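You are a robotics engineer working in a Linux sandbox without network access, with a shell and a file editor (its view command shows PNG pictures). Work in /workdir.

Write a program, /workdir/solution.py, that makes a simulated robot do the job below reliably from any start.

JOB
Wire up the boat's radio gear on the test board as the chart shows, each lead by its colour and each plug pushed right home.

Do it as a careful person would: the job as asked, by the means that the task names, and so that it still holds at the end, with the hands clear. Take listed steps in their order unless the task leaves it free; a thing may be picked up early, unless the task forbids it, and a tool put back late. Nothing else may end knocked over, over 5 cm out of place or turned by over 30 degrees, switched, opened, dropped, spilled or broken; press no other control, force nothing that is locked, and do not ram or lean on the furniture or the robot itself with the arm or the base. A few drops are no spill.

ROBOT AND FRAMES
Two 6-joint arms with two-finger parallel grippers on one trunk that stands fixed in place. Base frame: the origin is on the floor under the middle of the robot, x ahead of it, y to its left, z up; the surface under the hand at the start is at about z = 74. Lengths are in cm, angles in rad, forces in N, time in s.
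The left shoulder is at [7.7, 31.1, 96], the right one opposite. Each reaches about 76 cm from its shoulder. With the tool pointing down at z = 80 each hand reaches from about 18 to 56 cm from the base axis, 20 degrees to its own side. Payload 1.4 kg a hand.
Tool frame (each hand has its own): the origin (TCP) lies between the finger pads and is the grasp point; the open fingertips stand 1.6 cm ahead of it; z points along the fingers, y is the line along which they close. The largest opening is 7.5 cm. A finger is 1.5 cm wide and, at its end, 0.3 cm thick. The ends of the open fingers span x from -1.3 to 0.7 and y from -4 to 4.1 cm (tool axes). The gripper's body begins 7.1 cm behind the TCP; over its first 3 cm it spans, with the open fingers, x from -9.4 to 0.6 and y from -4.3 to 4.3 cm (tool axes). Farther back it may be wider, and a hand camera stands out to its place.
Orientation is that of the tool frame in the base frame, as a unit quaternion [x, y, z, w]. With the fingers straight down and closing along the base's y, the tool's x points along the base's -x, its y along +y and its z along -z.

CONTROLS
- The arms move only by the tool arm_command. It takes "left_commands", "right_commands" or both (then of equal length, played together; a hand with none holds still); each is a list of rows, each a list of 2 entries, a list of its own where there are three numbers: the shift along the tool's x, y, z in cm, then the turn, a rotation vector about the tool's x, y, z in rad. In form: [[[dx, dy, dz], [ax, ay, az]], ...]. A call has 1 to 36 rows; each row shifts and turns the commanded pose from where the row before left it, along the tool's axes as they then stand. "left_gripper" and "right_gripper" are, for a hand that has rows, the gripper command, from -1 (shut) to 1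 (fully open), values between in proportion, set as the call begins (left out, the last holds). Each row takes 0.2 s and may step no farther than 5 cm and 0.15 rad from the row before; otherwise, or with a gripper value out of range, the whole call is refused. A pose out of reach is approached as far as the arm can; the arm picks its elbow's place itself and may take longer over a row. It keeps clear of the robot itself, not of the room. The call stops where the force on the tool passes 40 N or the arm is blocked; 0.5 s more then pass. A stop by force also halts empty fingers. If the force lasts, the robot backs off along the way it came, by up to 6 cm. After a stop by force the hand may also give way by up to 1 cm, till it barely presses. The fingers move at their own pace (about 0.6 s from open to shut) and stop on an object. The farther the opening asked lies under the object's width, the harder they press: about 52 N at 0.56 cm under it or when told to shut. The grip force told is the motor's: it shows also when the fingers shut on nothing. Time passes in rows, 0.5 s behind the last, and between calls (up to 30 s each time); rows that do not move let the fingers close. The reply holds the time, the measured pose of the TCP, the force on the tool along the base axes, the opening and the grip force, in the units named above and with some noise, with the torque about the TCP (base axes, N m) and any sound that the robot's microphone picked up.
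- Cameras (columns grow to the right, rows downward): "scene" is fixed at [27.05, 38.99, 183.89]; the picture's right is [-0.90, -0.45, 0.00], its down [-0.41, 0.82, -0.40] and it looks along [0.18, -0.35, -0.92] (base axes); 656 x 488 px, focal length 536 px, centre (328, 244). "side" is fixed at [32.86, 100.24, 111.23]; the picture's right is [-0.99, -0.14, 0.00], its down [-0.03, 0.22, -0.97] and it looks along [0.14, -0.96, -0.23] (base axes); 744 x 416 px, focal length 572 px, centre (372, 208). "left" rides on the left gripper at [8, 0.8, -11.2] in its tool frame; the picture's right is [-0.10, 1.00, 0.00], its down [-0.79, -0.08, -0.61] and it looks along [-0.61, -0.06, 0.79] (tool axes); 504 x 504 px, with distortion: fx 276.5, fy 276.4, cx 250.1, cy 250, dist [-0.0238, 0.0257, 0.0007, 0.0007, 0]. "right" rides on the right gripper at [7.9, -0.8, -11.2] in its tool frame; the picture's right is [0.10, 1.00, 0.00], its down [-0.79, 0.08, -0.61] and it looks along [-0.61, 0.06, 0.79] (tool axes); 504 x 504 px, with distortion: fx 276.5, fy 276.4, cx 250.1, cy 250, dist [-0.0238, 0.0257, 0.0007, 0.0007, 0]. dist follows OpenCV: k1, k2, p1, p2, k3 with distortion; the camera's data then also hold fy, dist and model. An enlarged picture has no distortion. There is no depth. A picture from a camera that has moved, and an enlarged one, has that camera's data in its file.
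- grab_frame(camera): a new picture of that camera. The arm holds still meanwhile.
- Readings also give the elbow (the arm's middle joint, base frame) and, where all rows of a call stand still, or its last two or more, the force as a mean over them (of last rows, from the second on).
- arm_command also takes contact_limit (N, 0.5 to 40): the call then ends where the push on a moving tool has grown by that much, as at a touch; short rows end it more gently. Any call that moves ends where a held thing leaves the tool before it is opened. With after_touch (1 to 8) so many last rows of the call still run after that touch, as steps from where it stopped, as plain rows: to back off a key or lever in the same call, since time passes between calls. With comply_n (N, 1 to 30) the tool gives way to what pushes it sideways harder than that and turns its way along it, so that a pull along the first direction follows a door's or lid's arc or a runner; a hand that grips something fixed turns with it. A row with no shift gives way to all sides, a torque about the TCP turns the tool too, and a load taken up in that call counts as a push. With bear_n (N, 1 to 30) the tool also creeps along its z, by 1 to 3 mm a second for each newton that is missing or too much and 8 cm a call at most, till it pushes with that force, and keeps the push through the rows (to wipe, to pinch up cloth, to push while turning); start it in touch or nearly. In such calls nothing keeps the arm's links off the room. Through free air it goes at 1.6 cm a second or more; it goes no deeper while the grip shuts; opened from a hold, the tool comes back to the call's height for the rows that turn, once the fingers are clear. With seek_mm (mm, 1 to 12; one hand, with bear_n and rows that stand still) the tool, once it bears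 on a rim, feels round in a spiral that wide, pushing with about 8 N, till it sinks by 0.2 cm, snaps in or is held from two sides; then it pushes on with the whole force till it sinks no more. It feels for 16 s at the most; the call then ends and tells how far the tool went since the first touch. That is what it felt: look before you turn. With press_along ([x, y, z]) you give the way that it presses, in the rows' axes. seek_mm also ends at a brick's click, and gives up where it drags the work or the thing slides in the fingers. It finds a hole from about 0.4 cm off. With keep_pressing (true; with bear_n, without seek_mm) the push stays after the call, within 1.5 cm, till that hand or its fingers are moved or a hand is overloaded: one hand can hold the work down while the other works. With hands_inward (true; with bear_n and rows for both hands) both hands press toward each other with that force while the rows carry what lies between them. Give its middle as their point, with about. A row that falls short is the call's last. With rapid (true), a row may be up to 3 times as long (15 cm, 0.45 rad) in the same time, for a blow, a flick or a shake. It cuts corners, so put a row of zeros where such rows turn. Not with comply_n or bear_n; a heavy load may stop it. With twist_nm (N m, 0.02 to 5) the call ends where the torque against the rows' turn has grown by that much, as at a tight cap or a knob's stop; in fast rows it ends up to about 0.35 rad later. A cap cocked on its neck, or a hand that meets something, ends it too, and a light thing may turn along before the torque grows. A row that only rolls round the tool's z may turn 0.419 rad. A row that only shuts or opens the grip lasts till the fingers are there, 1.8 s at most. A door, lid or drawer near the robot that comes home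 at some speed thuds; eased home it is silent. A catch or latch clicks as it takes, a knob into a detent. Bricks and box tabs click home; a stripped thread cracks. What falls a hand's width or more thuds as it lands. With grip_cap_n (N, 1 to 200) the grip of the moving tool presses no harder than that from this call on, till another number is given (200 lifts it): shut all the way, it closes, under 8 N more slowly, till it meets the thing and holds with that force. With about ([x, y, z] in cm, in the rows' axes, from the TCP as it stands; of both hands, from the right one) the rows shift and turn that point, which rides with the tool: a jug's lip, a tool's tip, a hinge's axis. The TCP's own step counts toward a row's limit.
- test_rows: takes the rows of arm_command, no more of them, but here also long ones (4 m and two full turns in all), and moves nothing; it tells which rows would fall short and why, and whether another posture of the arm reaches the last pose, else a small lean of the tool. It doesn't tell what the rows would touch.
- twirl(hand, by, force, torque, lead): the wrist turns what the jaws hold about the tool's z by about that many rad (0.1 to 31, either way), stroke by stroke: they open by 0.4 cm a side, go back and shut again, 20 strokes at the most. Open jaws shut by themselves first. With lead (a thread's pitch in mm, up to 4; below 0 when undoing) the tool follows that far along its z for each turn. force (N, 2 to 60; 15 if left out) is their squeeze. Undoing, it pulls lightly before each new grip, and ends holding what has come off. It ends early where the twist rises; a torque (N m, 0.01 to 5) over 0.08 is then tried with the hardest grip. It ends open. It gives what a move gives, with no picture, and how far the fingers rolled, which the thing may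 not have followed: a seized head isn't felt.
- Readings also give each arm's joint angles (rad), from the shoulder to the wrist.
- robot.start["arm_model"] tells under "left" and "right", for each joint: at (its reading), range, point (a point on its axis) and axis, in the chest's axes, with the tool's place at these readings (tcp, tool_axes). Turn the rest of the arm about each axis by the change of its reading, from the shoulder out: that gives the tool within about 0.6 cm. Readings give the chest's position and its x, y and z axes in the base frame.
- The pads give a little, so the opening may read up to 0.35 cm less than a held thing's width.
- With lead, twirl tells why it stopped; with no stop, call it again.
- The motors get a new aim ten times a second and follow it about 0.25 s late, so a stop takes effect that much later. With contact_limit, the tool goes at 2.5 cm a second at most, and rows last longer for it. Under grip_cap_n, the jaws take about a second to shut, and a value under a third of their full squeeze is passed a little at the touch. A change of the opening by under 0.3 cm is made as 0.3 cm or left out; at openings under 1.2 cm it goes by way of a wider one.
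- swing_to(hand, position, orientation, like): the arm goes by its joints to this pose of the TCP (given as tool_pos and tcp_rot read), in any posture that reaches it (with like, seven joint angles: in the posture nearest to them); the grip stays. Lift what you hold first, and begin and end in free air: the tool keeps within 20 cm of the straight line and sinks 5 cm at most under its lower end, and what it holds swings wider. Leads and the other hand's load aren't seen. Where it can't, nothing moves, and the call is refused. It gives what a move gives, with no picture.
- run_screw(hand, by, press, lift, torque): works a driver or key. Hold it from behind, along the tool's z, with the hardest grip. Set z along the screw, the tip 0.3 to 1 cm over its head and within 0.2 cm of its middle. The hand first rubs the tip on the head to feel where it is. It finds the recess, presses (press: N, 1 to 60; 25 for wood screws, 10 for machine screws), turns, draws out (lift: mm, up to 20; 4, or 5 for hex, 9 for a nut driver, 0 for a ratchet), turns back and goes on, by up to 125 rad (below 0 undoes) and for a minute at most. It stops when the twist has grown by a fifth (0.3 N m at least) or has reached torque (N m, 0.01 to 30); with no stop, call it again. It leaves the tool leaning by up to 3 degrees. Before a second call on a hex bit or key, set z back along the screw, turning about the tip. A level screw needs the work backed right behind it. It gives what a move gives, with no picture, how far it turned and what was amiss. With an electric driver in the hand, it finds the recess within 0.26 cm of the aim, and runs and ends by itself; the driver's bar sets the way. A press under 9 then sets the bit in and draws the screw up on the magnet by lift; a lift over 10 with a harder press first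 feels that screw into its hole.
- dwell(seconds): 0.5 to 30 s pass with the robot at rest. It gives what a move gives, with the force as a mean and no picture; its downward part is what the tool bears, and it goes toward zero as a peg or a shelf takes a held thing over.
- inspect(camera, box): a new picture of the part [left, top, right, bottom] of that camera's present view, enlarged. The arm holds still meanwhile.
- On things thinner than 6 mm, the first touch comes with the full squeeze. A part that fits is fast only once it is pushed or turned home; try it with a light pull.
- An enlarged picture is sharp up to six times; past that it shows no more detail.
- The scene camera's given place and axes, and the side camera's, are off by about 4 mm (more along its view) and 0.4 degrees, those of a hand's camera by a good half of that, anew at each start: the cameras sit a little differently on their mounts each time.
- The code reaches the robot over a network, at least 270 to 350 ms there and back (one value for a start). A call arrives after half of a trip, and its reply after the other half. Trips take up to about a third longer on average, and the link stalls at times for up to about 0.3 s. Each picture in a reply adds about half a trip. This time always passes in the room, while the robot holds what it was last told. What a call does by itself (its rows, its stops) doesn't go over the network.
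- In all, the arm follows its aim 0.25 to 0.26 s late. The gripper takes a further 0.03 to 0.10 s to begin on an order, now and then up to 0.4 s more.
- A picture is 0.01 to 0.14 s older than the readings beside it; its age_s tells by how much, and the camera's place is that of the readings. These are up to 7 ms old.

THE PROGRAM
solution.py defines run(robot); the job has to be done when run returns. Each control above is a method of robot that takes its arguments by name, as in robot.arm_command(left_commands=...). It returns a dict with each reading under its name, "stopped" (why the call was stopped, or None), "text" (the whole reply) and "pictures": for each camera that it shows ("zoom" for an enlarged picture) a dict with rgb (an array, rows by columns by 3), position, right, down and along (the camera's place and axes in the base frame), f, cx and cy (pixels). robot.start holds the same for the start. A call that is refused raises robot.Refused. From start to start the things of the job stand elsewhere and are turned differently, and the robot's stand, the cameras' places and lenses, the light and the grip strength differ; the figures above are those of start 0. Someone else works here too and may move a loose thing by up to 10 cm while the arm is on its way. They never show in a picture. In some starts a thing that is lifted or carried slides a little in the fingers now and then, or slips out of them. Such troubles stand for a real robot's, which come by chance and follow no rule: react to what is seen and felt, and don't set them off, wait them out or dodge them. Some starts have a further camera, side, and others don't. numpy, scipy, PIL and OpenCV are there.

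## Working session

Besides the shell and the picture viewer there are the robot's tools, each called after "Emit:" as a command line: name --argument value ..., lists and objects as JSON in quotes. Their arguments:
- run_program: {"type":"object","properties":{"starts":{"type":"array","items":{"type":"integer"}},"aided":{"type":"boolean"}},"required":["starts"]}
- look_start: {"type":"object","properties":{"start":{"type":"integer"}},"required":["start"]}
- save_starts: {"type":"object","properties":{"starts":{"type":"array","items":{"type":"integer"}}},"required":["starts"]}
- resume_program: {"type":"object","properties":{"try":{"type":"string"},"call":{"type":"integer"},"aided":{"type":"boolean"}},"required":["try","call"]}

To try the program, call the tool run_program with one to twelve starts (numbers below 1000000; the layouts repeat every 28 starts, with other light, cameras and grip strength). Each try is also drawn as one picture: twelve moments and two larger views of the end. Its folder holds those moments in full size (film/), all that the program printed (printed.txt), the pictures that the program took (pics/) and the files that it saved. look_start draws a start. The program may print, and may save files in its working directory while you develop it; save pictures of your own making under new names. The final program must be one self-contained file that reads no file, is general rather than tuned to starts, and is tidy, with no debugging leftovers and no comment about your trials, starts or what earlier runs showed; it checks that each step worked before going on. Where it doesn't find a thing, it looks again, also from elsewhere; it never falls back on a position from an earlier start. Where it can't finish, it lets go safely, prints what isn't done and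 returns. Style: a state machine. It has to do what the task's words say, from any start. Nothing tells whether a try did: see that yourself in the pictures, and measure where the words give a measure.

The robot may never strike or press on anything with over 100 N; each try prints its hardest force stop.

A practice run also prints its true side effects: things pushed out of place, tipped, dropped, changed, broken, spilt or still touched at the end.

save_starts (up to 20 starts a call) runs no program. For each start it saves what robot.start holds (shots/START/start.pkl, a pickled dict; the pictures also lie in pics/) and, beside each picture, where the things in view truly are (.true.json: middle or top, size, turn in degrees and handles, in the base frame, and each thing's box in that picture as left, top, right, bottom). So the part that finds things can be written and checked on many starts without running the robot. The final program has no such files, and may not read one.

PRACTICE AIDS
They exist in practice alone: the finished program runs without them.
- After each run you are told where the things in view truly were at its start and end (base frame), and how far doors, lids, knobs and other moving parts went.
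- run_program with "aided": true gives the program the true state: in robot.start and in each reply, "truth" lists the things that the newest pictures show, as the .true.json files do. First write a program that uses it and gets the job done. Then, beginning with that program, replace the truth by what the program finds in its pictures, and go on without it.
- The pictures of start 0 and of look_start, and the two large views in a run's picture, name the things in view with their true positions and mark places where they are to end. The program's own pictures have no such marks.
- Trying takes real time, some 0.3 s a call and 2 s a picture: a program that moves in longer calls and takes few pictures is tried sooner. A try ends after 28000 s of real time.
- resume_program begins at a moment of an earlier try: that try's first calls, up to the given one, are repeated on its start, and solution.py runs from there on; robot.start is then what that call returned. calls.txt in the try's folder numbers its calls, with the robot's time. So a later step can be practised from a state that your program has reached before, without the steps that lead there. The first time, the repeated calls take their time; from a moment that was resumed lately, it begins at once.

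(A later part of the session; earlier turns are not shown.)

```bash
cd /workdir && cat src/e_job.py
```

```text
# ---------------------------------------------------------------------------- the job
LOOKOUTS = [(-21, 24, 27), (-21, 15, 29), (-17, 31, 29), (-24, 9, 30)]      # of the left hand
MOST_ROUNDS = 45
FAIR_COST = 4.0       # a plug that is more awkward to take than this is laid out anew first
PUSH_FORCES = (15, 18, 21, 24, 27)
HOLD_FORCE = 22
MOST_STRAIN = 17.0    # how far the steadying hand may be aimed beyond the board's top
AIM_OFFSETS = [(0, 0.15), (0, 0.4), (0, -0.1), (0.3, 0.15), (-0.3, 0.15)]   # y and z


class Job:
    """The state machine. Each state is a method that returns the next state."""

    def __init__(self, robot):
        self.rig = Rig(robot)
        self.seated = {}          # socket: colour of the plug that is home in it
        self.survey = None
        self.task = None
        self.carrying = False
        self.hold = None          # the held plug's frame in the hand's
        self.holding = None       # the pose of the hand that steadies the board
        self.socket = None        # where the socket was last sighted
        self.lag = 0.0
        self.misses = 0           # of the held plug
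        self.stumbles = 0         # since the last look over the table
        self.blind_looks = 0      # that showed nothing to do, in a row
        self.rounds = 0
        self.failures = []        # tasks that met a setback
        self.efforts = dict.fromkeys(CHART, 0)    # tasks since a lead's last plug went home

    def run(self, state=None):
        state = state or self.look_over
        while state:
            dev_state(self, state)  # dev
            try:
                state = state()
            except Setback as setback:
                print(f'{state.__name__}: {setback}')
                self.stumbles += 1
                if state == self.take:
                    self.failures.append(self.task)
                state = (None if state == self.finish else
                         self.recover if self.stumbles < 6 else self.finish)
        self.report()

    def report(self):
        missing = [f'{colour} ({sum(socket not in self.seated for socket in sockets)} not home)'
                   for colour, sockets in CHART.items() if not set(sockets) <= set(self.seated)]
        print('Not done: ' + ', '.join(missing) if missing else 'All eight plugs are home.')

    @property
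    def arm(self):
        return self.task.grip.arm

    @property
    def helper(self):
        return self.rig.other(self.arm)

    # ------------------------------------------------------------------------ looking
    def park(self, arm):
        arm.swing(inverse(self.rig.board) @ hand_pose([28, SIDES[arm.side] * 34, 101], 0, rad(15)))

    def view_of_board(self, arm):
        view = arm.look()
        expected = view.tool
        share = fit_board(view, expected, 1) if self.survey else 0
        if share < 0.65:
            view.tool = expected
            search_board(view, 16, 0.35)
            share = fit_board(view, view.tool, 3)
        dev('view', arm.side, share)  # dev
        if share < 0.55:
            raise Setback('the board does not show')
        return view

    def look_over(self):
        """Looks at the board and the table with both hands."""
        rig = self.rig
        x, y, z = LOOKOUTS[(self.blind_looks + max(0, self.stumbles - 1)) % len(LOOKOUTS)]
        for arm in sorted(rig.arms, key=lambda arm: SIDES[arm.side] * arm.pose[1, 3]):
            arm.swing(hand_pose([x, y * SIDES[arm.side], z], 0, rad(15)))
            arm.opening = 0
        rig.play({arm: [arm.aim] * 4 for arm in rig.arms})
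        views = [self.view_of_board(arm) for arm in rig.arms]

        def misfit(place):
            skews = [inverse(arm.reading) @ on_table(*place) @ view.tool
                     for arm, view in zip(rig.arms, views)]
            return np.concatenate([np.r_[(apply(skew, SKEW_PIVOT) - SKEW_PIVOT) / 0.5,
                                         rotation_of(skew) / 0.05] for skew in skews])

        rig.board = on_table(*best_fit(misfit, [*rig.board[:2, 3], 0]))
        for arm, view in zip(rig.arms, views):
            arm.believe(view.tool)
        self.survey = Survey(views, self.seated)
        self.seated, self.stumbles, self.task = dict(self.survey.seated), 0, None
        dev_survey(self)  # dev
        return self.choose

    def choose(self):
        """Picks the next task, lead by lead; a lead that gives trouble waits for the others."""
        self.rounds += 1
        if len(self.seated) == 2 * len(CHART) or self.rounds > MOST_ROUNDS:
            return self.finish
        for colour in sorted(CHART, key=lambda colour: self.efforts[colour] // 4):
            if not set(CHART[colour]) <= set(self.seated):
                self.task = Lead(self.survey, self.rig, colour).next_task(
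                    FAIR_COST + 1.5 * self.efforts[colour], self.failures)
                if self.task:
                    dev_task(self.task)  # dev
                    self.efforts[colour] += 1
                    self.blind_looks = 0
                    return self.take
        self.blind_looks += 1
        return self.look_over if self.blind_looks < 2 * len(LOOKOUTS) else self.finish

    # ------------------------------------------------------------------------ taking
    def find_below(self):
        """Where the piece lies that the hand hovers over; its height may be misjudged too."""
        piece = self.task.piece
        view = self.arm.look([piece.centre + UP * 0.8], 6)
        if piece.remainder:
            found = find_cord(view, piece)
            if found:
                return found
            raise Setback(f'the {piece.colour} cord is not where it was')
        offsets, fits = np.arange(-3, 3.1, 0.2), []
        for height in (0, 1.2, -1.2, 2.4):
            places = piece.centre + np.array([[x, y, height] for x in offsets for y in offsets])
            for found in find_plugs(view, piece.colour, places)[:2]:
                state, share = fit_plug(view, piece.colour, np.r_[found.centre, found.yaw, 0],
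                                        np.array([1, 1, 0.5, 0.3, 0.05]))
                if abs(wrap(state[3] - piece.yaw)) < 0.7:
                    fits.append((share, state))
            if fits and max(share for share, _ in fits) > 0.7:
                break
        share, state = max(fits, key=lambda fit: fit[0], default=(0, None))
        dev('hover', share, share and state[:3] - piece.centre, share and np.degrees([wrap(state[3] - piece.yaw), state[4]]))  # dev
        if share < 0.35:
            raise Setback(f'the {piece.colour} plug is not where it was')
        return Plug(piece.colour, state[:3], state[3])

    def take(self):
        arm, grip = self.arm, self.task.grip
        self.park(self.helper)
        goal = grip.onto(self.task.piece)
        arm.swing(lifted(goal, 16))
        arm.opening = grip.opening
        arm.move(lifted(goal, HOVER + 2))
        self.lag = arm.lag_at(lifted(goal, HOVER + 2))
        arm.move(lifted(goal, HOVER), step=1, lag=self.lag)
        self.task.piece = self.find_below()
        goal = grip.onto(self.task.piece)
        if arm.margin(goal) < 0:
            raise Setback('the hand cannot turn to the plug')
        for run in range(4):
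            arm.move(lifted(goal, HOVER), lifted(goal, 1.8), step=1, lag=self.lag)
            self.lag = self.lag + arm.lag_at(lifted(goal, 1.8))
            error = np.linalg.norm((arm.pose - lifted(goal, 1.8))[:3, 3])
            dev('above', arm.pose[:3, 3] - lifted(goal, 1.8)[:3, 3])  # dev
            if error < 0.3 + 0.05 * run:
                break
        if error > 1:
            raise Setback('the hand does not get to the plug')
        depth = 1.6 if self.task.piece.remainder else 0.6
        arm.move(lifted(goal, -depth), lifted(goal, -depth), lifted(goal, 0.4 - depth), step=0.5, lag=self.lag)
        dev('down', arm.pose[:3, 3] - goal[:3, 3], self.rig.reply[arm.side + '_contact_force'])  # dev
        try:
            arm.set_opening(0)
        except Stop:
            arm.set_opening(0)
        dev('shut', arm.pose[:3, 3] - goal[:3, 3], arm.width)  # dev
        self.carrying = True
        arm.move(lifted(goal, 4), step=1.5, lag=self.lag)
        least, most = (0.1, 0.7) if self.task.piece.remainder else (0.85, 1.6)
        if not least < arm.width < most:
            raise Setback(f'the fingers have not got it (opening {arm.width} cm)')
        if self.task.spot:
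            return self.lay_down
        self.hold = inverse(grip.pose(np.zeros(3), 0))
        if not self.check_hold():
            raise Setback('the plug does not show between the fingers')
        return self.carry

    @property
    def held_ends(self):
        """Where the two ends of the held plug are."""
        return apply(self.arm.pose @ self.hold, [-1.6 * EX, 2.2 * EX])

    def check_hold(self, view=None):
        """Measures how the plug sits in the fingers, and whether it can be plugged so.
        False if the picture does not tell."""
        arm, grip = self.arm, self.task.grip
        if not 0.85 < arm.width < 1.3:
            raise Setback(f'the fingers do not hold the plug alone (opening {arm.width} cm)')
        view = view or arm.look(self.held_ends, 1.2)
        pose, view.tool = view.tool, grip.pose(np.zeros(3), 0)
        last = view.tool @ self.hold
        start = np.r_[last[:3, 3], np.arctan2(last[1, 0], last[0, 0]), np.arcsin(last[2, 0])]
        state, share = fit_plug(view, self.task.piece.colour, np.zeros(5),
                                np.array([0.5, 0.15, 0.08, 0.08, 0.15]), start, held=True)
        dev('hold', state[:3], np.degrees(state[3:]), share, arm.width)  # dev
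        hold, view.tool = inverse(view.tool) @ plug_frame(state), pose
        if share < 0.35:
            return False
        if not (-0.65 < state[0] < 1.0 and -0.15 < state[4] < 0.33):
            raise Setback('the plug sits badly in the fingers')
        self.hold = hold
        return True

    def lay_down(self):
        """Carries what the hand holds to its spot, and lets go of it on the table."""
        arm, task = self.arm, self.task
        poses = route(task.grip, task.piece, task.spot, task.summit)
        if task.summit is not None:  # dev
            arm.move(*poses[:2], step=2.5, rest=5)  # dev
            dev_peek(self)  # dev
            poses = poses[1:]  # dev
        arm.move(*poses, step=2.5)
        goal, lag = task.grip.pose(task.spot.centre, task.spot.yaw), arm.lag_at(poses[-1])
        arm.move(lifted(goal, 1.5), lifted(goal, -0.8), step=(1.5, 0.5), lag=lag)
        dev('laid', arm.pose[:3, 3] - goal[:3, 3], arm.width, self.rig.reply[arm.side + '_contact_force'])  # dev
        if np.linalg.norm((arm.pose - goal)[:3, 3]) > 4:
            raise Setback('the hand does not get to the spot')
        arm.set_opening(2.8)
        self.carrying = False
        arm.move(lifted(goal, 3), lifted(goal, 15), step=(1, 3), lag=lag, rest=0)
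        return self.look_over

    # ------------------------------------------------------------------------ plugging
    @property
    def pin(self):
        """The tip of the held plug's pin, in the hand's frame."""
        return apply(self.hold, EX * (BODY_LENGTH / 2 + PIN_LENGTH[self.task.piece.colour]))

    def facing(self, point):
        """The hand's pose that has the pin's tip at a point and square to the board."""
        upright = hand_pose(np.zeros(3), 0, self.task.grip.pitch)
        axis = upright[:3, :3] @ self.hold[:3, 0]
        return frame(point) @ turned(np.cross(axis, EX)) @ upright @ frame(-self.pin)

    def carry(self):
        arm = self.arm
        gate = self.facing([-GATE_GAP, self.task.socket, CARRY_HEIGHT])
        high = lifted(arm.pose, CARRY_HEIGHT - apply(arm.pose, self.pin)[2])
        arm.move(high, frame(EX * min(0, -8 - high[0, 3])) @ high, gate, rest=3)
        return self.sight_board

    def sight_board(self):
        view = self.arm.look()
        share = fit_board(view, view.tool, 0.5)
        dev('gate', share, view.tool[:3, 3] - self.arm.pose[:3, 3], np.degrees(rotation_of(view.tool @ inverse(self.arm.pose))))  # dev
        if share < 0.35:
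            raise Setback('the board is not where it was')
        self.arm.believe(view.tool)
        self.check_hold()
        return self.steady_board

    def steady_board(self):
        """Sets the other hand's shut fingers on the board."""
        helper = self.helper
        self.holding = holding_pose(self.survey, helper, self.task.socket)
        helper.swing(lifted(self.holding, 11))
        helper.move(lifted(self.holding, 4), step=2)
        helper.move(lifted(self.holding, -0.7), step=1, lag=helper.lag_at(lifted(self.holding, 4)))
        dev('holder', apply(helper.pose, FINGER_HEEL) - apply(self.holding, FINGER_HEEL), apply(self.holding, FINGER_HEEL))  # dev
        self.socket, self.lag, self.misses = socket_point(self.task.socket), 0.0, 0
        return self.approach

    def pin_offset(self):
        return apply(self.arm.pose, self.pin) - self.socket

    def sight_socket(self, span):
        """Measures the plug in the fingers and the socket's ring in one picture."""
        view = self.arm.look([*self.held_ends, self.socket - UP * span, self.socket + UP * span], 1.2 + span / 2)
        self.check_hold(view)
        centre, share = fit_ring(view, search_ring(view, self.socket, span) if span else self.socket)
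        dev('ring', centre - socket_point(self.task.socket), share)  # dev
        if share > 0.27:
            self.socket = centre
        return share

    def approach(self):
        """Brings the pin before its socket, so that the ring shows between the fingers."""
        aside = [-RUN_UP_GAP, 0.3 * self.arm.camera_mount[1, 3], -0.1]
        for span, least in ((0.9, 0.5), (0.9, 0.45), (1.4, 0.4), (0.9, 0.3)):
            goal = self.facing(self.socket + aside)
            self.arm.move(frame(-EX * 1.5) @ goal, goal, step=(1.5, 0.5), lag=self.lag)
            self.lag = self.lag + self.arm.lag_at(goal)
            dev('first', self.pin_offset())  # dev
            if self.sight_socket(span) > least:
                return self.line_up
        raise Setback('the socket does not show')

    @property
    def target(self):
        return self.socket + np.r_[0, AIM_OFFSETS[self.misses]]

    def line_up(self):
        """Runs the pin up to the socket, again and again, until it comes to rest before it."""
        arm, sighted = self.arm, False
        for run in range(10):
            goal = self.facing(self.target - EX * READY_GAP)
            arm.move(frame(EX * (READY_GAP - RUN_UP_GAP)) @ goal, goal, step=(0.7, 0.3), lag=self.lag)
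            self.lag = self.lag + arm.lag_at(goal) * (0.9 if run < 2 else 0.6)
            if not sighted and np.linalg.norm((apply(arm.pose, self.pin) - self.target)[1:]) < 0.3:
                self.sight_socket(0)
                sighted = True
            error = apply(arm.pose, self.pin) - self.target
            dev('run', error)  # dev
            if sighted and np.linalg.norm(error[1:]) < 0.12 + 0.015 * run:
                return self.push_home
        raise Setback('the pin does not come to rest before its socket')

    def bearing(self):
        """What to add to the steadying hand's aim so that it bears on the board."""
        helper, heading = self.helper, unit(self.holding[:3, 2] * [1, 1, 0])
        press = helper.push(self.holding, FINGER_HEEL, HOLD_FORCE * (-UP - 0.2 * heading - 0.1 * EX))
        strain = tool_pose(helper.side, helper.aim + press) - tool_pose(helper.side, helper.aim)
        return press * min(1, MOST_STRAIN / np.linalg.norm(strain[:3, 3]))

    def push_home(self):
        """Pushes, harder each time, while the other hand bears on the board, till it snaps.
        The hand rocks about the pin meanwhile, so that the pin does not jam."""
        arm, helper, colour = self.arm, self.helper, self.task.piece.colour
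        tip = self.target + EX * 0.6
        goal = self.facing(tip)
        arm.move(goal, step=0.25, lag=arm.aim - arm.solve(self.facing(self.target - EX * READY_GAP)), rest=0)
        inside, steadying, press, rows = arm.aim, helper.aim, self.bearing(), np.arange(33)
        rocking = np.array([arm.solve(frame(tip) @ turned(rad([0, -3 - 3.5 * np.sin(phase), 2 * np.cos(phase)]))
                                      @ frame(-tip) @ goal) for phase in (rows - 8) * np.pi / 4]) - arm.solve(goal)
        for force in PUSH_FORCES:
            self.rig.heard = ''
            pushes = (rocking + arm.push(goal, self.pin, (EX - 0.1 * UP) * force)) \
                * np.interp(rows, (0, 4, 11, 25, 32), (0, 0.2, 1, 1, 0))[:, None]
            presses = np.outer(np.interp(rows, (0, 7, 26, 32), (0, 1, 1, 0)), press)
            try:
                self.rig.play({arm: list(inside + pushes), helper: list(steadying + presses)})
            except Stop:
                self.rig.play({arm: [inside], helper: [steadying]})
            dev('push', force, self.pin_offset(), self.rig.heard, apply(helper.pose, FINGER_HEEL) - apply(self.holding, FINGER_HEEL))  # dev
            if 'snap' in self.rig.heard or 'click' in self.rig.heard:
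                self.seated[self.task.socket], self.efforts[colour] = colour, 0
                return self.let_go
            depth = self.pin_offset()[0]
            if depth > PIN_LENGTH[colour] + 0.8:
                raise Setback('the board gives way')
            if depth < 0.35:
                break
        self.misses += 1
        if self.misses == len(AIM_OFFSETS):
            raise Setback(f'the {colour} plug does not go home')
        return self.approach

    def let_go(self):
        arm, pose = self.arm, self.arm.pose
        arm.move(pose, lag=self.lag, rest=0)
        arm.set_opening(2.6)
        self.carrying = False
        arm.move(frame([-0.6, 0, 3]) @ pose, frame([-4, 0, 15]) @ pose, step=(1, 3), lag=self.lag,
                 rest=0)
        self.helper.move(lifted(self.holding, 11), rest=0)
        self.holding = None
        return self.look_over

    # ------------------------------------------------------------------------ setbacks
    def back_off(self, arm, height):
        """Draws a hand back from the board's face, and lifts it."""
        pose = arm.pose
        if -7 < pose[0, 3] < 0.5 and abs(pose[1, 3]) < 27 and pose[2, 3] < SOCKET_HEIGHT + 3:
            pose = frame(EX * (-7 - pose[0, 3])) @ pose
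        arm.move(pose, lifted(pose, max(0, height - pose[2, 3])), step=(1, 2.5))

    def recover(self):
        """Brings the hands clear; what a hand still holds is laid down in the open."""
        task = self.task
        self.carrying = self.carrying and self.arm.width > 0.1 and self.stumbles < 4
        if self.carrying:
            self.back_off(self.arm, 6)
        elif task:
            self.arm.set_opening(2.8)
            self.back_off(self.arm, 16)
        if self.holding is not None:
            self.holding = None
            self.back_off(self.helper, 18)
        if not self.carrying:
            return self.look_over
        grip = replace(task.grip, twist=0.0)
        held = self.arm.pose @ inverse(grip.pose(np.zeros(3), 0))
        piece = Plug(task.piece.colour, np.r_[held[:2, 3], BODY_RADIUS],
                     np.arctan2(held[1, 0], held[0, 0]))
        lead = Lead(self.survey, self.rig, piece.colour)
        plan = (not task.piece.remainder and self.stumbles == 1
                and lead.laying_task(piece, grip, lead.mate(task.piece)))
        back = replace(task.piece, yaw=task.piece.yaw + task.grip.twist)
        self.task = Task(piece, grip, 0, spot=plan.spot if plan else back)
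        dev_task(self.task)  # dev
        return self.lay_down

    def finish(self):
        for arm in self.rig.arms:
            if arm.width > 0.1:
                arm.set_opening(2.8)
            self.back_off(arm, 16)
            self.park(arm)


def run(robot):
    Job(robot).run()
```

```bash
cd /workdir && cat src/a_geometry.py src/c_arms.py
```

```text
"""Wires the radio gear on the test board: finds the board and the leads with the hand
cameras, takes each plug, and pushes it home while the other hand holds the board down."""
from dataclasses import dataclass, replace
from itertools import product

import cv2
import numpy as np
from scipy import ndimage
from scipy.optimize import least_squares
from scipy.spatial.transform import Rotation

# ---------------------------------------------------------------------------- the things
# Board frame: origin on the table under the middle of the socket face, x into the board,
# y to the left, z up. Lengths are in cm, angles in rad, forces in N.
TABLE_HEIGHT = 74.0
BOARD_BOXES = np.array([              # least and greatest corner
    [0, -26.5, 0.3, 10.0, 26.5, 2.1],     # wooden base
    [0, 20.85, 2.1, 7.5, 25.7, 7.05],     # servo
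    [0, 9.7, 2.1, 6.6, 19.4, 6.6],        # receiver
    [0, -6.6, 2.1, 7.5, 8.1, 7.0],        # controller
    [0, -18.05, 2.1, 7.0, -8.1, 6.8],     # battery
    [0, -25.75, 2.1, 7.5, -19.8, 6.5]])   # motor
BOARD_FITTINGS = np.array([
    [5.0, 21.0, 7.0, 7.5, 25.5, 8.3],     # servo horn
    [4.7, 10.5, 6.6, 6.3, 13.5, 12.5],    # aerial
    [4.0, -3.0, 7.0, 7.5, 4.5, 8.2],      # cooling fins
    [3.2, -24.2, 6.5, 10.0, -21.4, 9.4]])  # motor can
SOCKET_HEIGHT = 3.7
RING_RADIUS = 0.611
CHART = {                             # each lead's two sockets, by their y
    'yellow': (0.75, -22.8),              # controller MOTOR, motor INPUT
    'blue': (12.0, 5.75),                 # receiver THROTTLE, controller SIGNAL
    'green': (23.25, 17.0),               # servo INPUT, receiver RUDDER
    'red': (-4.25, -13.1)}                # controller BATTERY, battery OUTPUT
PIN_LENGTH = {'yellow': 1.0, 'blue': 1.4, 'green': 1.4, 'red': 1.0}
CORD_LENGTH = {'yellow': 37.0, 'blue': 32.0, 'green': 32.0, 'red': 32.0}
BODY_LENGTH, BODY_RADIUS, RELIEF_LENGTH, CORD_RADIUS = 2.7, 0.6, 0.9, 0.19

# Colours as (log brightness, log red/green, log blue/green), relative to the table's.
LEAD_SHADES = {'yellow': (0.25, -1.1), 'blue': (-0.5, 0.8), 'green': (-0.7, -0.45),
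               'red': (1.25, -0.03)}
BOARD_SHADES = np.array([             # each box's sides, each box's top, then the table
    [-0.92, 0.23, -0.37], [-1.3, 0.02, -0.02], [-1.0, 0, 0], [-1.1, 0.6, -0.05],
    [-1.14, -0.16, 0.33], [-1.27, -0.13, -0.15],
    [-0.6, 0.19, -0.29], [-0.6, 0, 0.03], [-0.27, -0.04, 0.07], [-0.66, 0.85, -0.09],
    [-0.54, -0.49, 0.59], [-0.8, -0.28, -0.25], [-0.25, 0, 0]])
SHADE_WEIGHTS = np.array([0.35, 1, 1])

# ---------------------------------------------------------------------------- the robot
SIDES = {'left': 1, 'right': -1}
JOINT_MIN = np.array([-2.583, -1.536, 0.035, -1.536, 0.035, -2.059])
JOINT_MAX = np.array([3.019, 2.059, 3.054, 1.536, 3.107, 2.059])
JOINT_STIFFNESS = np.array([8000, 8000, 8000, 1000, 1000, 1000.0])      # N cm / rad
UPPER_ARM, FOREARM, FOREARM_BEND = 26.4, 25.224, np.arctan2(6, 24.5)
FULL_OPENING = 7.5
FINGER_HEEL = np.array([0.7, 0, 1.6])     # lowest corner of the fingers when they lean forward
FINGER_SECTIONS = [(1.6, -0.8, 0.3), (-1, -2.7, 0.95), (-3, -4.2, 1.8),      # z, front x,
                   (-5.3, -6.8, 2.6), (-7, -9.4, 2.6)]                       # thickness
STAND_CORNER = np.array([14.0, 85.5])      # x and z of the front top edge of the robot's stand
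SKEW_PIVOT = np.array([0, 0, -5.0])       # the readings' angular error turns about here

EX, EY, UP = np.eye(3)
rad = np.radians


# ---------------------------------------------------------------------------- geometry
def unit(v):
    return v / np.maximum(np.linalg.norm(v, axis=-1, keepdims=True), 1e-9)


def wrap(angle):
    return (angle + np.pi) % (2 * np.pi) - np.pi


def direction(yaw, rise=0.0):
    return np.array([np.cos(yaw) * np.cos(rise), np.sin(yaw) * np.cos(rise), np.sin(rise)])


def frame(origin=(0, 0, 0), axes=np.eye(3)):
    pose = np.eye(4)
    pose[:3, :3], pose[:3, 3] = axes, origin
    return pose


def turned(rotation_vector):
    return frame(axes=cv2.Rodrigues(np.asarray(rotation_vector, float))[0])


def inverse(pose):
    return frame(-pose[:3, 3] @ pose[:3, :3], pose[:3, :3].T)


def apply(pose, points):
    return np.asarray(points, float) @ pose[:3, :3].T + pose[:3, 3]


def rotation_of(pose):
    return Rotation.from_matrix(pose[:3, :3]).as_rotvec()


def on_table(x, y, yaw):
    return frame([x, y, TABLE_HEIGHT]) @ turned(UP * yaw)


def hand_pose(point, yaw, pitch, roll=0.0, tool_point=(0, 0, 0)):
    """The fingers point down, lean forward by pitch and sideways by roll, head along yaw,
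    and have tool_point at point."""
    return (frame(point) @ turned(UP * yaw) @ turned(EX * roll) @ turned(EY * (np.pi - pitch))
            @ frame(-np.asarray(tool_point, float)))


def between(start, end, share):
    """The pose part of the way along the straight line from start to end."""
    pose = start @ turned(share * rotation_of(inverse(start) @ end))
    pose[:3, 3] = (1 - share) * start[:3, 3] + share * end[:3, 3]
    return pose


def robust(errors):
    """Residuals for least squares in which outliers count little."""
    return np.sign(errors) * np.sqrt(np.log1p(errors ** 2))


def best_fit(residuals, start, scale=1.0):
    """Least squares from a start, for unknowns that may be off by about `scale`."""
    start = np.asarray(start, float)
    step = least_squares(lambda step: residuals(start + step * scale), np.zeros(len(start))).x
    return start + step * scale


# ---------------------------------------------------------------------------- kinematics
def tool_pose(side, joints):
    sign = SIDES[side]
    out = direction(-sign * joints[0])
    across = np.cross(UP, out)

    def link(angle):
        return np.sin(angle) * out + np.cos(angle) * UP

    last = link(joints[1:4].sum())
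    wrist = (np.array([6, 30 * sign, 96]) + 2 * out + UPPER_ARM * link(joints[1])
             + FOREARM * link(joints[1] + joints[2] - FOREARM_BEND) + 7.4 * last)
    z = np.sin(joints[4]) * last - sign * np.cos(joints[4]) * across
    level = np.cross(across, last)
    x = np.cos(joints[5]) * level - sign * np.sin(joints[5]) * np.cross(z, level)
    return frame(wrist + 4.4 * x + 16.63 * z, np.stack([x, np.cross(z, x), z], 1))


def joints_for(side, pose):
    """Joint angles for a tool pose; beyond the arm's length they fall outside their range."""
    sign = SIDES[side]
    x, z = pose[:3, 0], pose[:3, 2]
    wrist = pose[:3, 3] - 4.4 * x - 16.63 * z - [6, 30 * sign, 96]
    bearing = np.arctan2(wrist[1], wrist[0])
    out = direction(bearing)
    across = np.array([-out[1], out[0], 0])
    last = unit(z - (z @ across) * across)
    ahead, high = (wrist - 7.4 * last) @ out - 2, (wrist - 7.4 * last)[2]
    cosine = (ahead ** 2 + high ** 2 - UPPER_ARM ** 2 - FOREARM ** 2) / (2 * UPPER_ARM * FOREARM)
    bend = np.arccos(np.clip(cosine, -1, 1))
    shoulder = np.arctan2(ahead, high) - np.arctan2(FOREARM * np.sin(bend),
                                                    UPPER_ARM + FOREARM * np.cos(bend))
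    elbow = bend + FOREARM_BEND
    tilt = np.arctan2(last @ out, last[2]) % (2 * np.pi) - shoulder - elbow
    level = last[2] * out - (last @ out) * UP
    roll = np.arctan2(np.linalg.det([level, x, z]), level @ x)
    return np.array([-sign * bearing, shoulder, elbow, tilt,
                     np.arccos(np.clip(-sign * (z @ across), -1, 1)), -sign * roll])


def joint_margin(joints):
    """How far the joints are from their limits and the elbow from being straight."""
    return min((joints - JOINT_MIN).min(), (JOINT_MAX - joints).min(),
               (joints[2] - FOREARM_BEND - 0.2) / 2)


def deflection(side, joints, tool_point, force):
    """How far the soft joints have to be aimed beyond their place to exert a force."""
    place = apply(tool_pose(side, joints), tool_point)
    torques = [(apply(tool_pose(side, joints + 1e-5 * axis), tool_point) - place) @ force / 1e-5
               for axis in np.eye(6)]
    return np.array(torques) / JOINT_STIFFNESS


# ---------------------------------------------------------------------------- the arms
class Setback(Exception):
    """A step did not work; the job lets go, looks again and goes on."""


class Stop(Setback):
    """The robot ended a move because it met too much force."""


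class Arm:
    """One arm. Poses are in the board's frame and corrected for the error of the readings."""

    def __init__(self, rig, side):
        self.rig, self.side = rig, side
        self.skew = np.eye(4)                 # from the hand as read to the hand as it is
        self.aim = self.joints
        self.opening = FULL_OPENING
        self.white = None
        self.camera_shifts = [np.zeros(3)]    # estimates of the camera's place on its mount
        self.camera_mount = inverse(self.reading) @ self.camera_of(rig.reply['pictures'][side])
        self.lens = rig.reply['pictures'][side]

    @staticmethod
    def camera_of(picture):
        return frame(picture['position'],
                     np.stack([picture['right'], picture['down'], picture['along']], 1))

    @property
    def joints(self):
        return np.delete(np.array(self.rig.reply[self.side + '_joint angles'], float), 2)

    @property
    def reading(self):
        return frame(self.rig.reply[self.side + '_tool_pos'],
                     Rotation.from_quat(self.rig.reply[self.side + '_tcp_rot']).as_matrix())

    @property
    def pose(self):
        return inverse(self.rig.board) @ self.reading @ self.skew

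    @property
    def width(self):
        return self.rig.reply[self.side + '_grip_width']

    def solve(self, pose):
        return joints_for(self.side, self.rig.board @ pose @ inverse(self.skew))

    def margin(self, *poses):
        """The least room of the joints in these poses, and of the camera before the stand."""
        margins = []
        for pose in poses:
            camera = (self.rig.board @ pose @ inverse(self.skew) @ self.camera_mount)[::2, 3]
            margins += [joint_margin(self.solve(pose)),
                        (np.linalg.norm((camera - STAND_CORNER).clip(0)) - 3.8) / 10]
        return min(margins)

    def lag_at(self, pose):
        """What to add to the aim to make up for falling short of this pose."""
        return np.clip(self.solve(pose) - joints_for(self.side, self.reading), -0.1, 0.1)

    def push(self, pose, tool_point, force):
        return deflection(self.side, self.solve(pose), tool_point, self.rig.board[:3, :3] @ force)

    def swing(self, pose):
        """Goes by the joints through free air."""
        joints = np.clip(self.solve(pose), JOINT_MIN + 0.03, JOINT_MAX - 0.03)
        goal = tool_pose(self.side, joints)
        self.rig.call('swing_to', hand=self.side, position=goal[:3, 3].tolist(),
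                      orientation=Rotation.from_matrix(goal[:3, :3]).as_quat().tolist(),
                      like=np.insert(joints, 2, 0).tolist())
        self.aim = joints

    def track(self, poses, step=3.0, lag=0.0):
        """Aims, row by row, along straight lines from the present aim through the poses;
        step is the rows' length, for all lines or for each."""
        last = inverse(self.rig.board) @ tool_pose(self.side, self.aim - lag) @ self.skew
        aims = []
        for pose, length in zip(poses, np.broadcast_to(step, len(poses))):
            move = inverse(last) @ pose
            count = int(max(np.linalg.norm(move[:3, 3]), np.linalg.norm(rotation_of(move)) * 25)
                        / length) + 1
            aims += [np.clip(self.solve(between(last, pose, (row + 1) / count)) + lag,
                             JOINT_MIN + 0.01, JOINT_MAX - 0.01) for row in range(count)]
            last = pose
        return aims

    def move(self, *poses, step=3.0, lag=0.0, rest=2):
        aims = self.track(poses, step, lag)
        self.rig.play({self: aims + aims[-1:] * rest})

    def set_opening(self, opening):
        self.opening = opening
        self.rig.play({self: [self.aim] * 4})

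    def look(self, points=None, radius=None):
        """A picture from the hand's camera: all of it, or what lies round these points."""
        if points is None:
            picture = self.rig.call('grab_frame', camera=self.side)['pictures'][self.side]
        else:
            local = apply(inverse(self.pose @ self.camera_mount), points)
            scales = self.lens['f'] / local[:, 2:].clip(1)
            low, high = ((local[:, :2] - radius) * scales).min(0), ((local[:, :2] + radius) * scales).max(0)
            half, size = min(max(high - low) / 2, 240), np.array(self.lens['rgb'].shape[1::-1])
            middle = np.clip([self.lens['cx'], self.lens['cy']] + (low + high) / 2, half, size - half)
            box = np.r_[middle - half, middle + half].round().astype(int).tolist()
            picture = self.rig.call('inspect', camera=self.side, box=box)['pictures']['zoom']
        if self.white is None:
            self.white = table_shade(picture['rgb'])
        mount = inverse(self.reading) @ self.camera_of(picture)
        view = View(picture, mount, self.pose, self.width, self.white)
        shift = camera_shift(view) if points is not None and self.width > 2 else None
        dev('camera shift', shift) if self.width > 2 else 0  # dev
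        if shift is not None and np.linalg.norm(shift) < 0.55:
            self.camera_shifts.append(shift)
        view.mount = frame(np.median(self.camera_shifts, 0)) @ mount
        return view

    def believe(self, pose):
        """Takes the hand to be at this pose."""
        self.skew = inverse(self.reading) @ self.rig.board @ pose


class Rig:
    """The robot: its newest readings, both arms, and where the board stands before it."""

    def __init__(self, robot):
        self.robot, self.reply = robot, robot.start
        self.heard = ''
        self.board = on_table(50, -5, 0)      # a first guess, to aim the cameras by
        self.arms = [Arm(self, side) for side in SIDES]

    def other(self, arm):
        return self.arms[arm is self.arms[0]]

    def call(self, control, **arguments):
        try:
            reply = getattr(self.robot, control)(**arguments)
        except self.robot.Refused as refusal:
            raise Setback(f'{control} was refused: {refusal}') from refusal
        self.heard += str(reply.get('heard') or '')
        if 'left_tool_pos' in reply:
            self.reply = reply
        if reply.get('stopped'):
            for arm in self.arms:
                arm.aim = arm.joints
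            raise Stop(f'{control} stopped: {reply["stopped"]}')
        return reply

    def play(self, tracks):
        """Plays equally long lists of joint aims, one for each moving arm."""
        rows = {arm: [] for arm in tracks}
        poses = {arm: [tool_pose(arm.side, aim) for aim in [arm.aim] + aims]
                 for arm, aims in tracks.items()}
        for index in range(len(next(iter(tracks.values())))):
            pairs = {arm: path[index:index + 2] for arm, path in poses.items()}
            moves = [inverse(start) @ end for start, end in pairs.values()]
            count = int(max(max(np.linalg.norm(move[:3, 3]) / 4.8,
                                np.linalg.norm(rotation_of(move)) / 0.145) for move in moves)) + 1
            for (arm, pair), part in product(pairs.items(), range(count)):
                move = inverse(between(*pair, part / count)) @ between(*pair, (part + 1) / count)
                rows[arm].append([move[:3, 3].tolist(), rotation_of(move).tolist()])
        for arm, aims in tracks.items():
            arm.aim = aims[-1]
        for first in range(0, len(next(iter(rows.values()))), 36):
            arguments = {}
            for arm in tracks:
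                arguments[arm.side + '_commands'] = rows[arm][first:first + 36]
                arguments[arm.side + '_gripper'] = 2 * arm.opening / FULL_OPENING - 1
            self.call('arm_command', **arguments)
```

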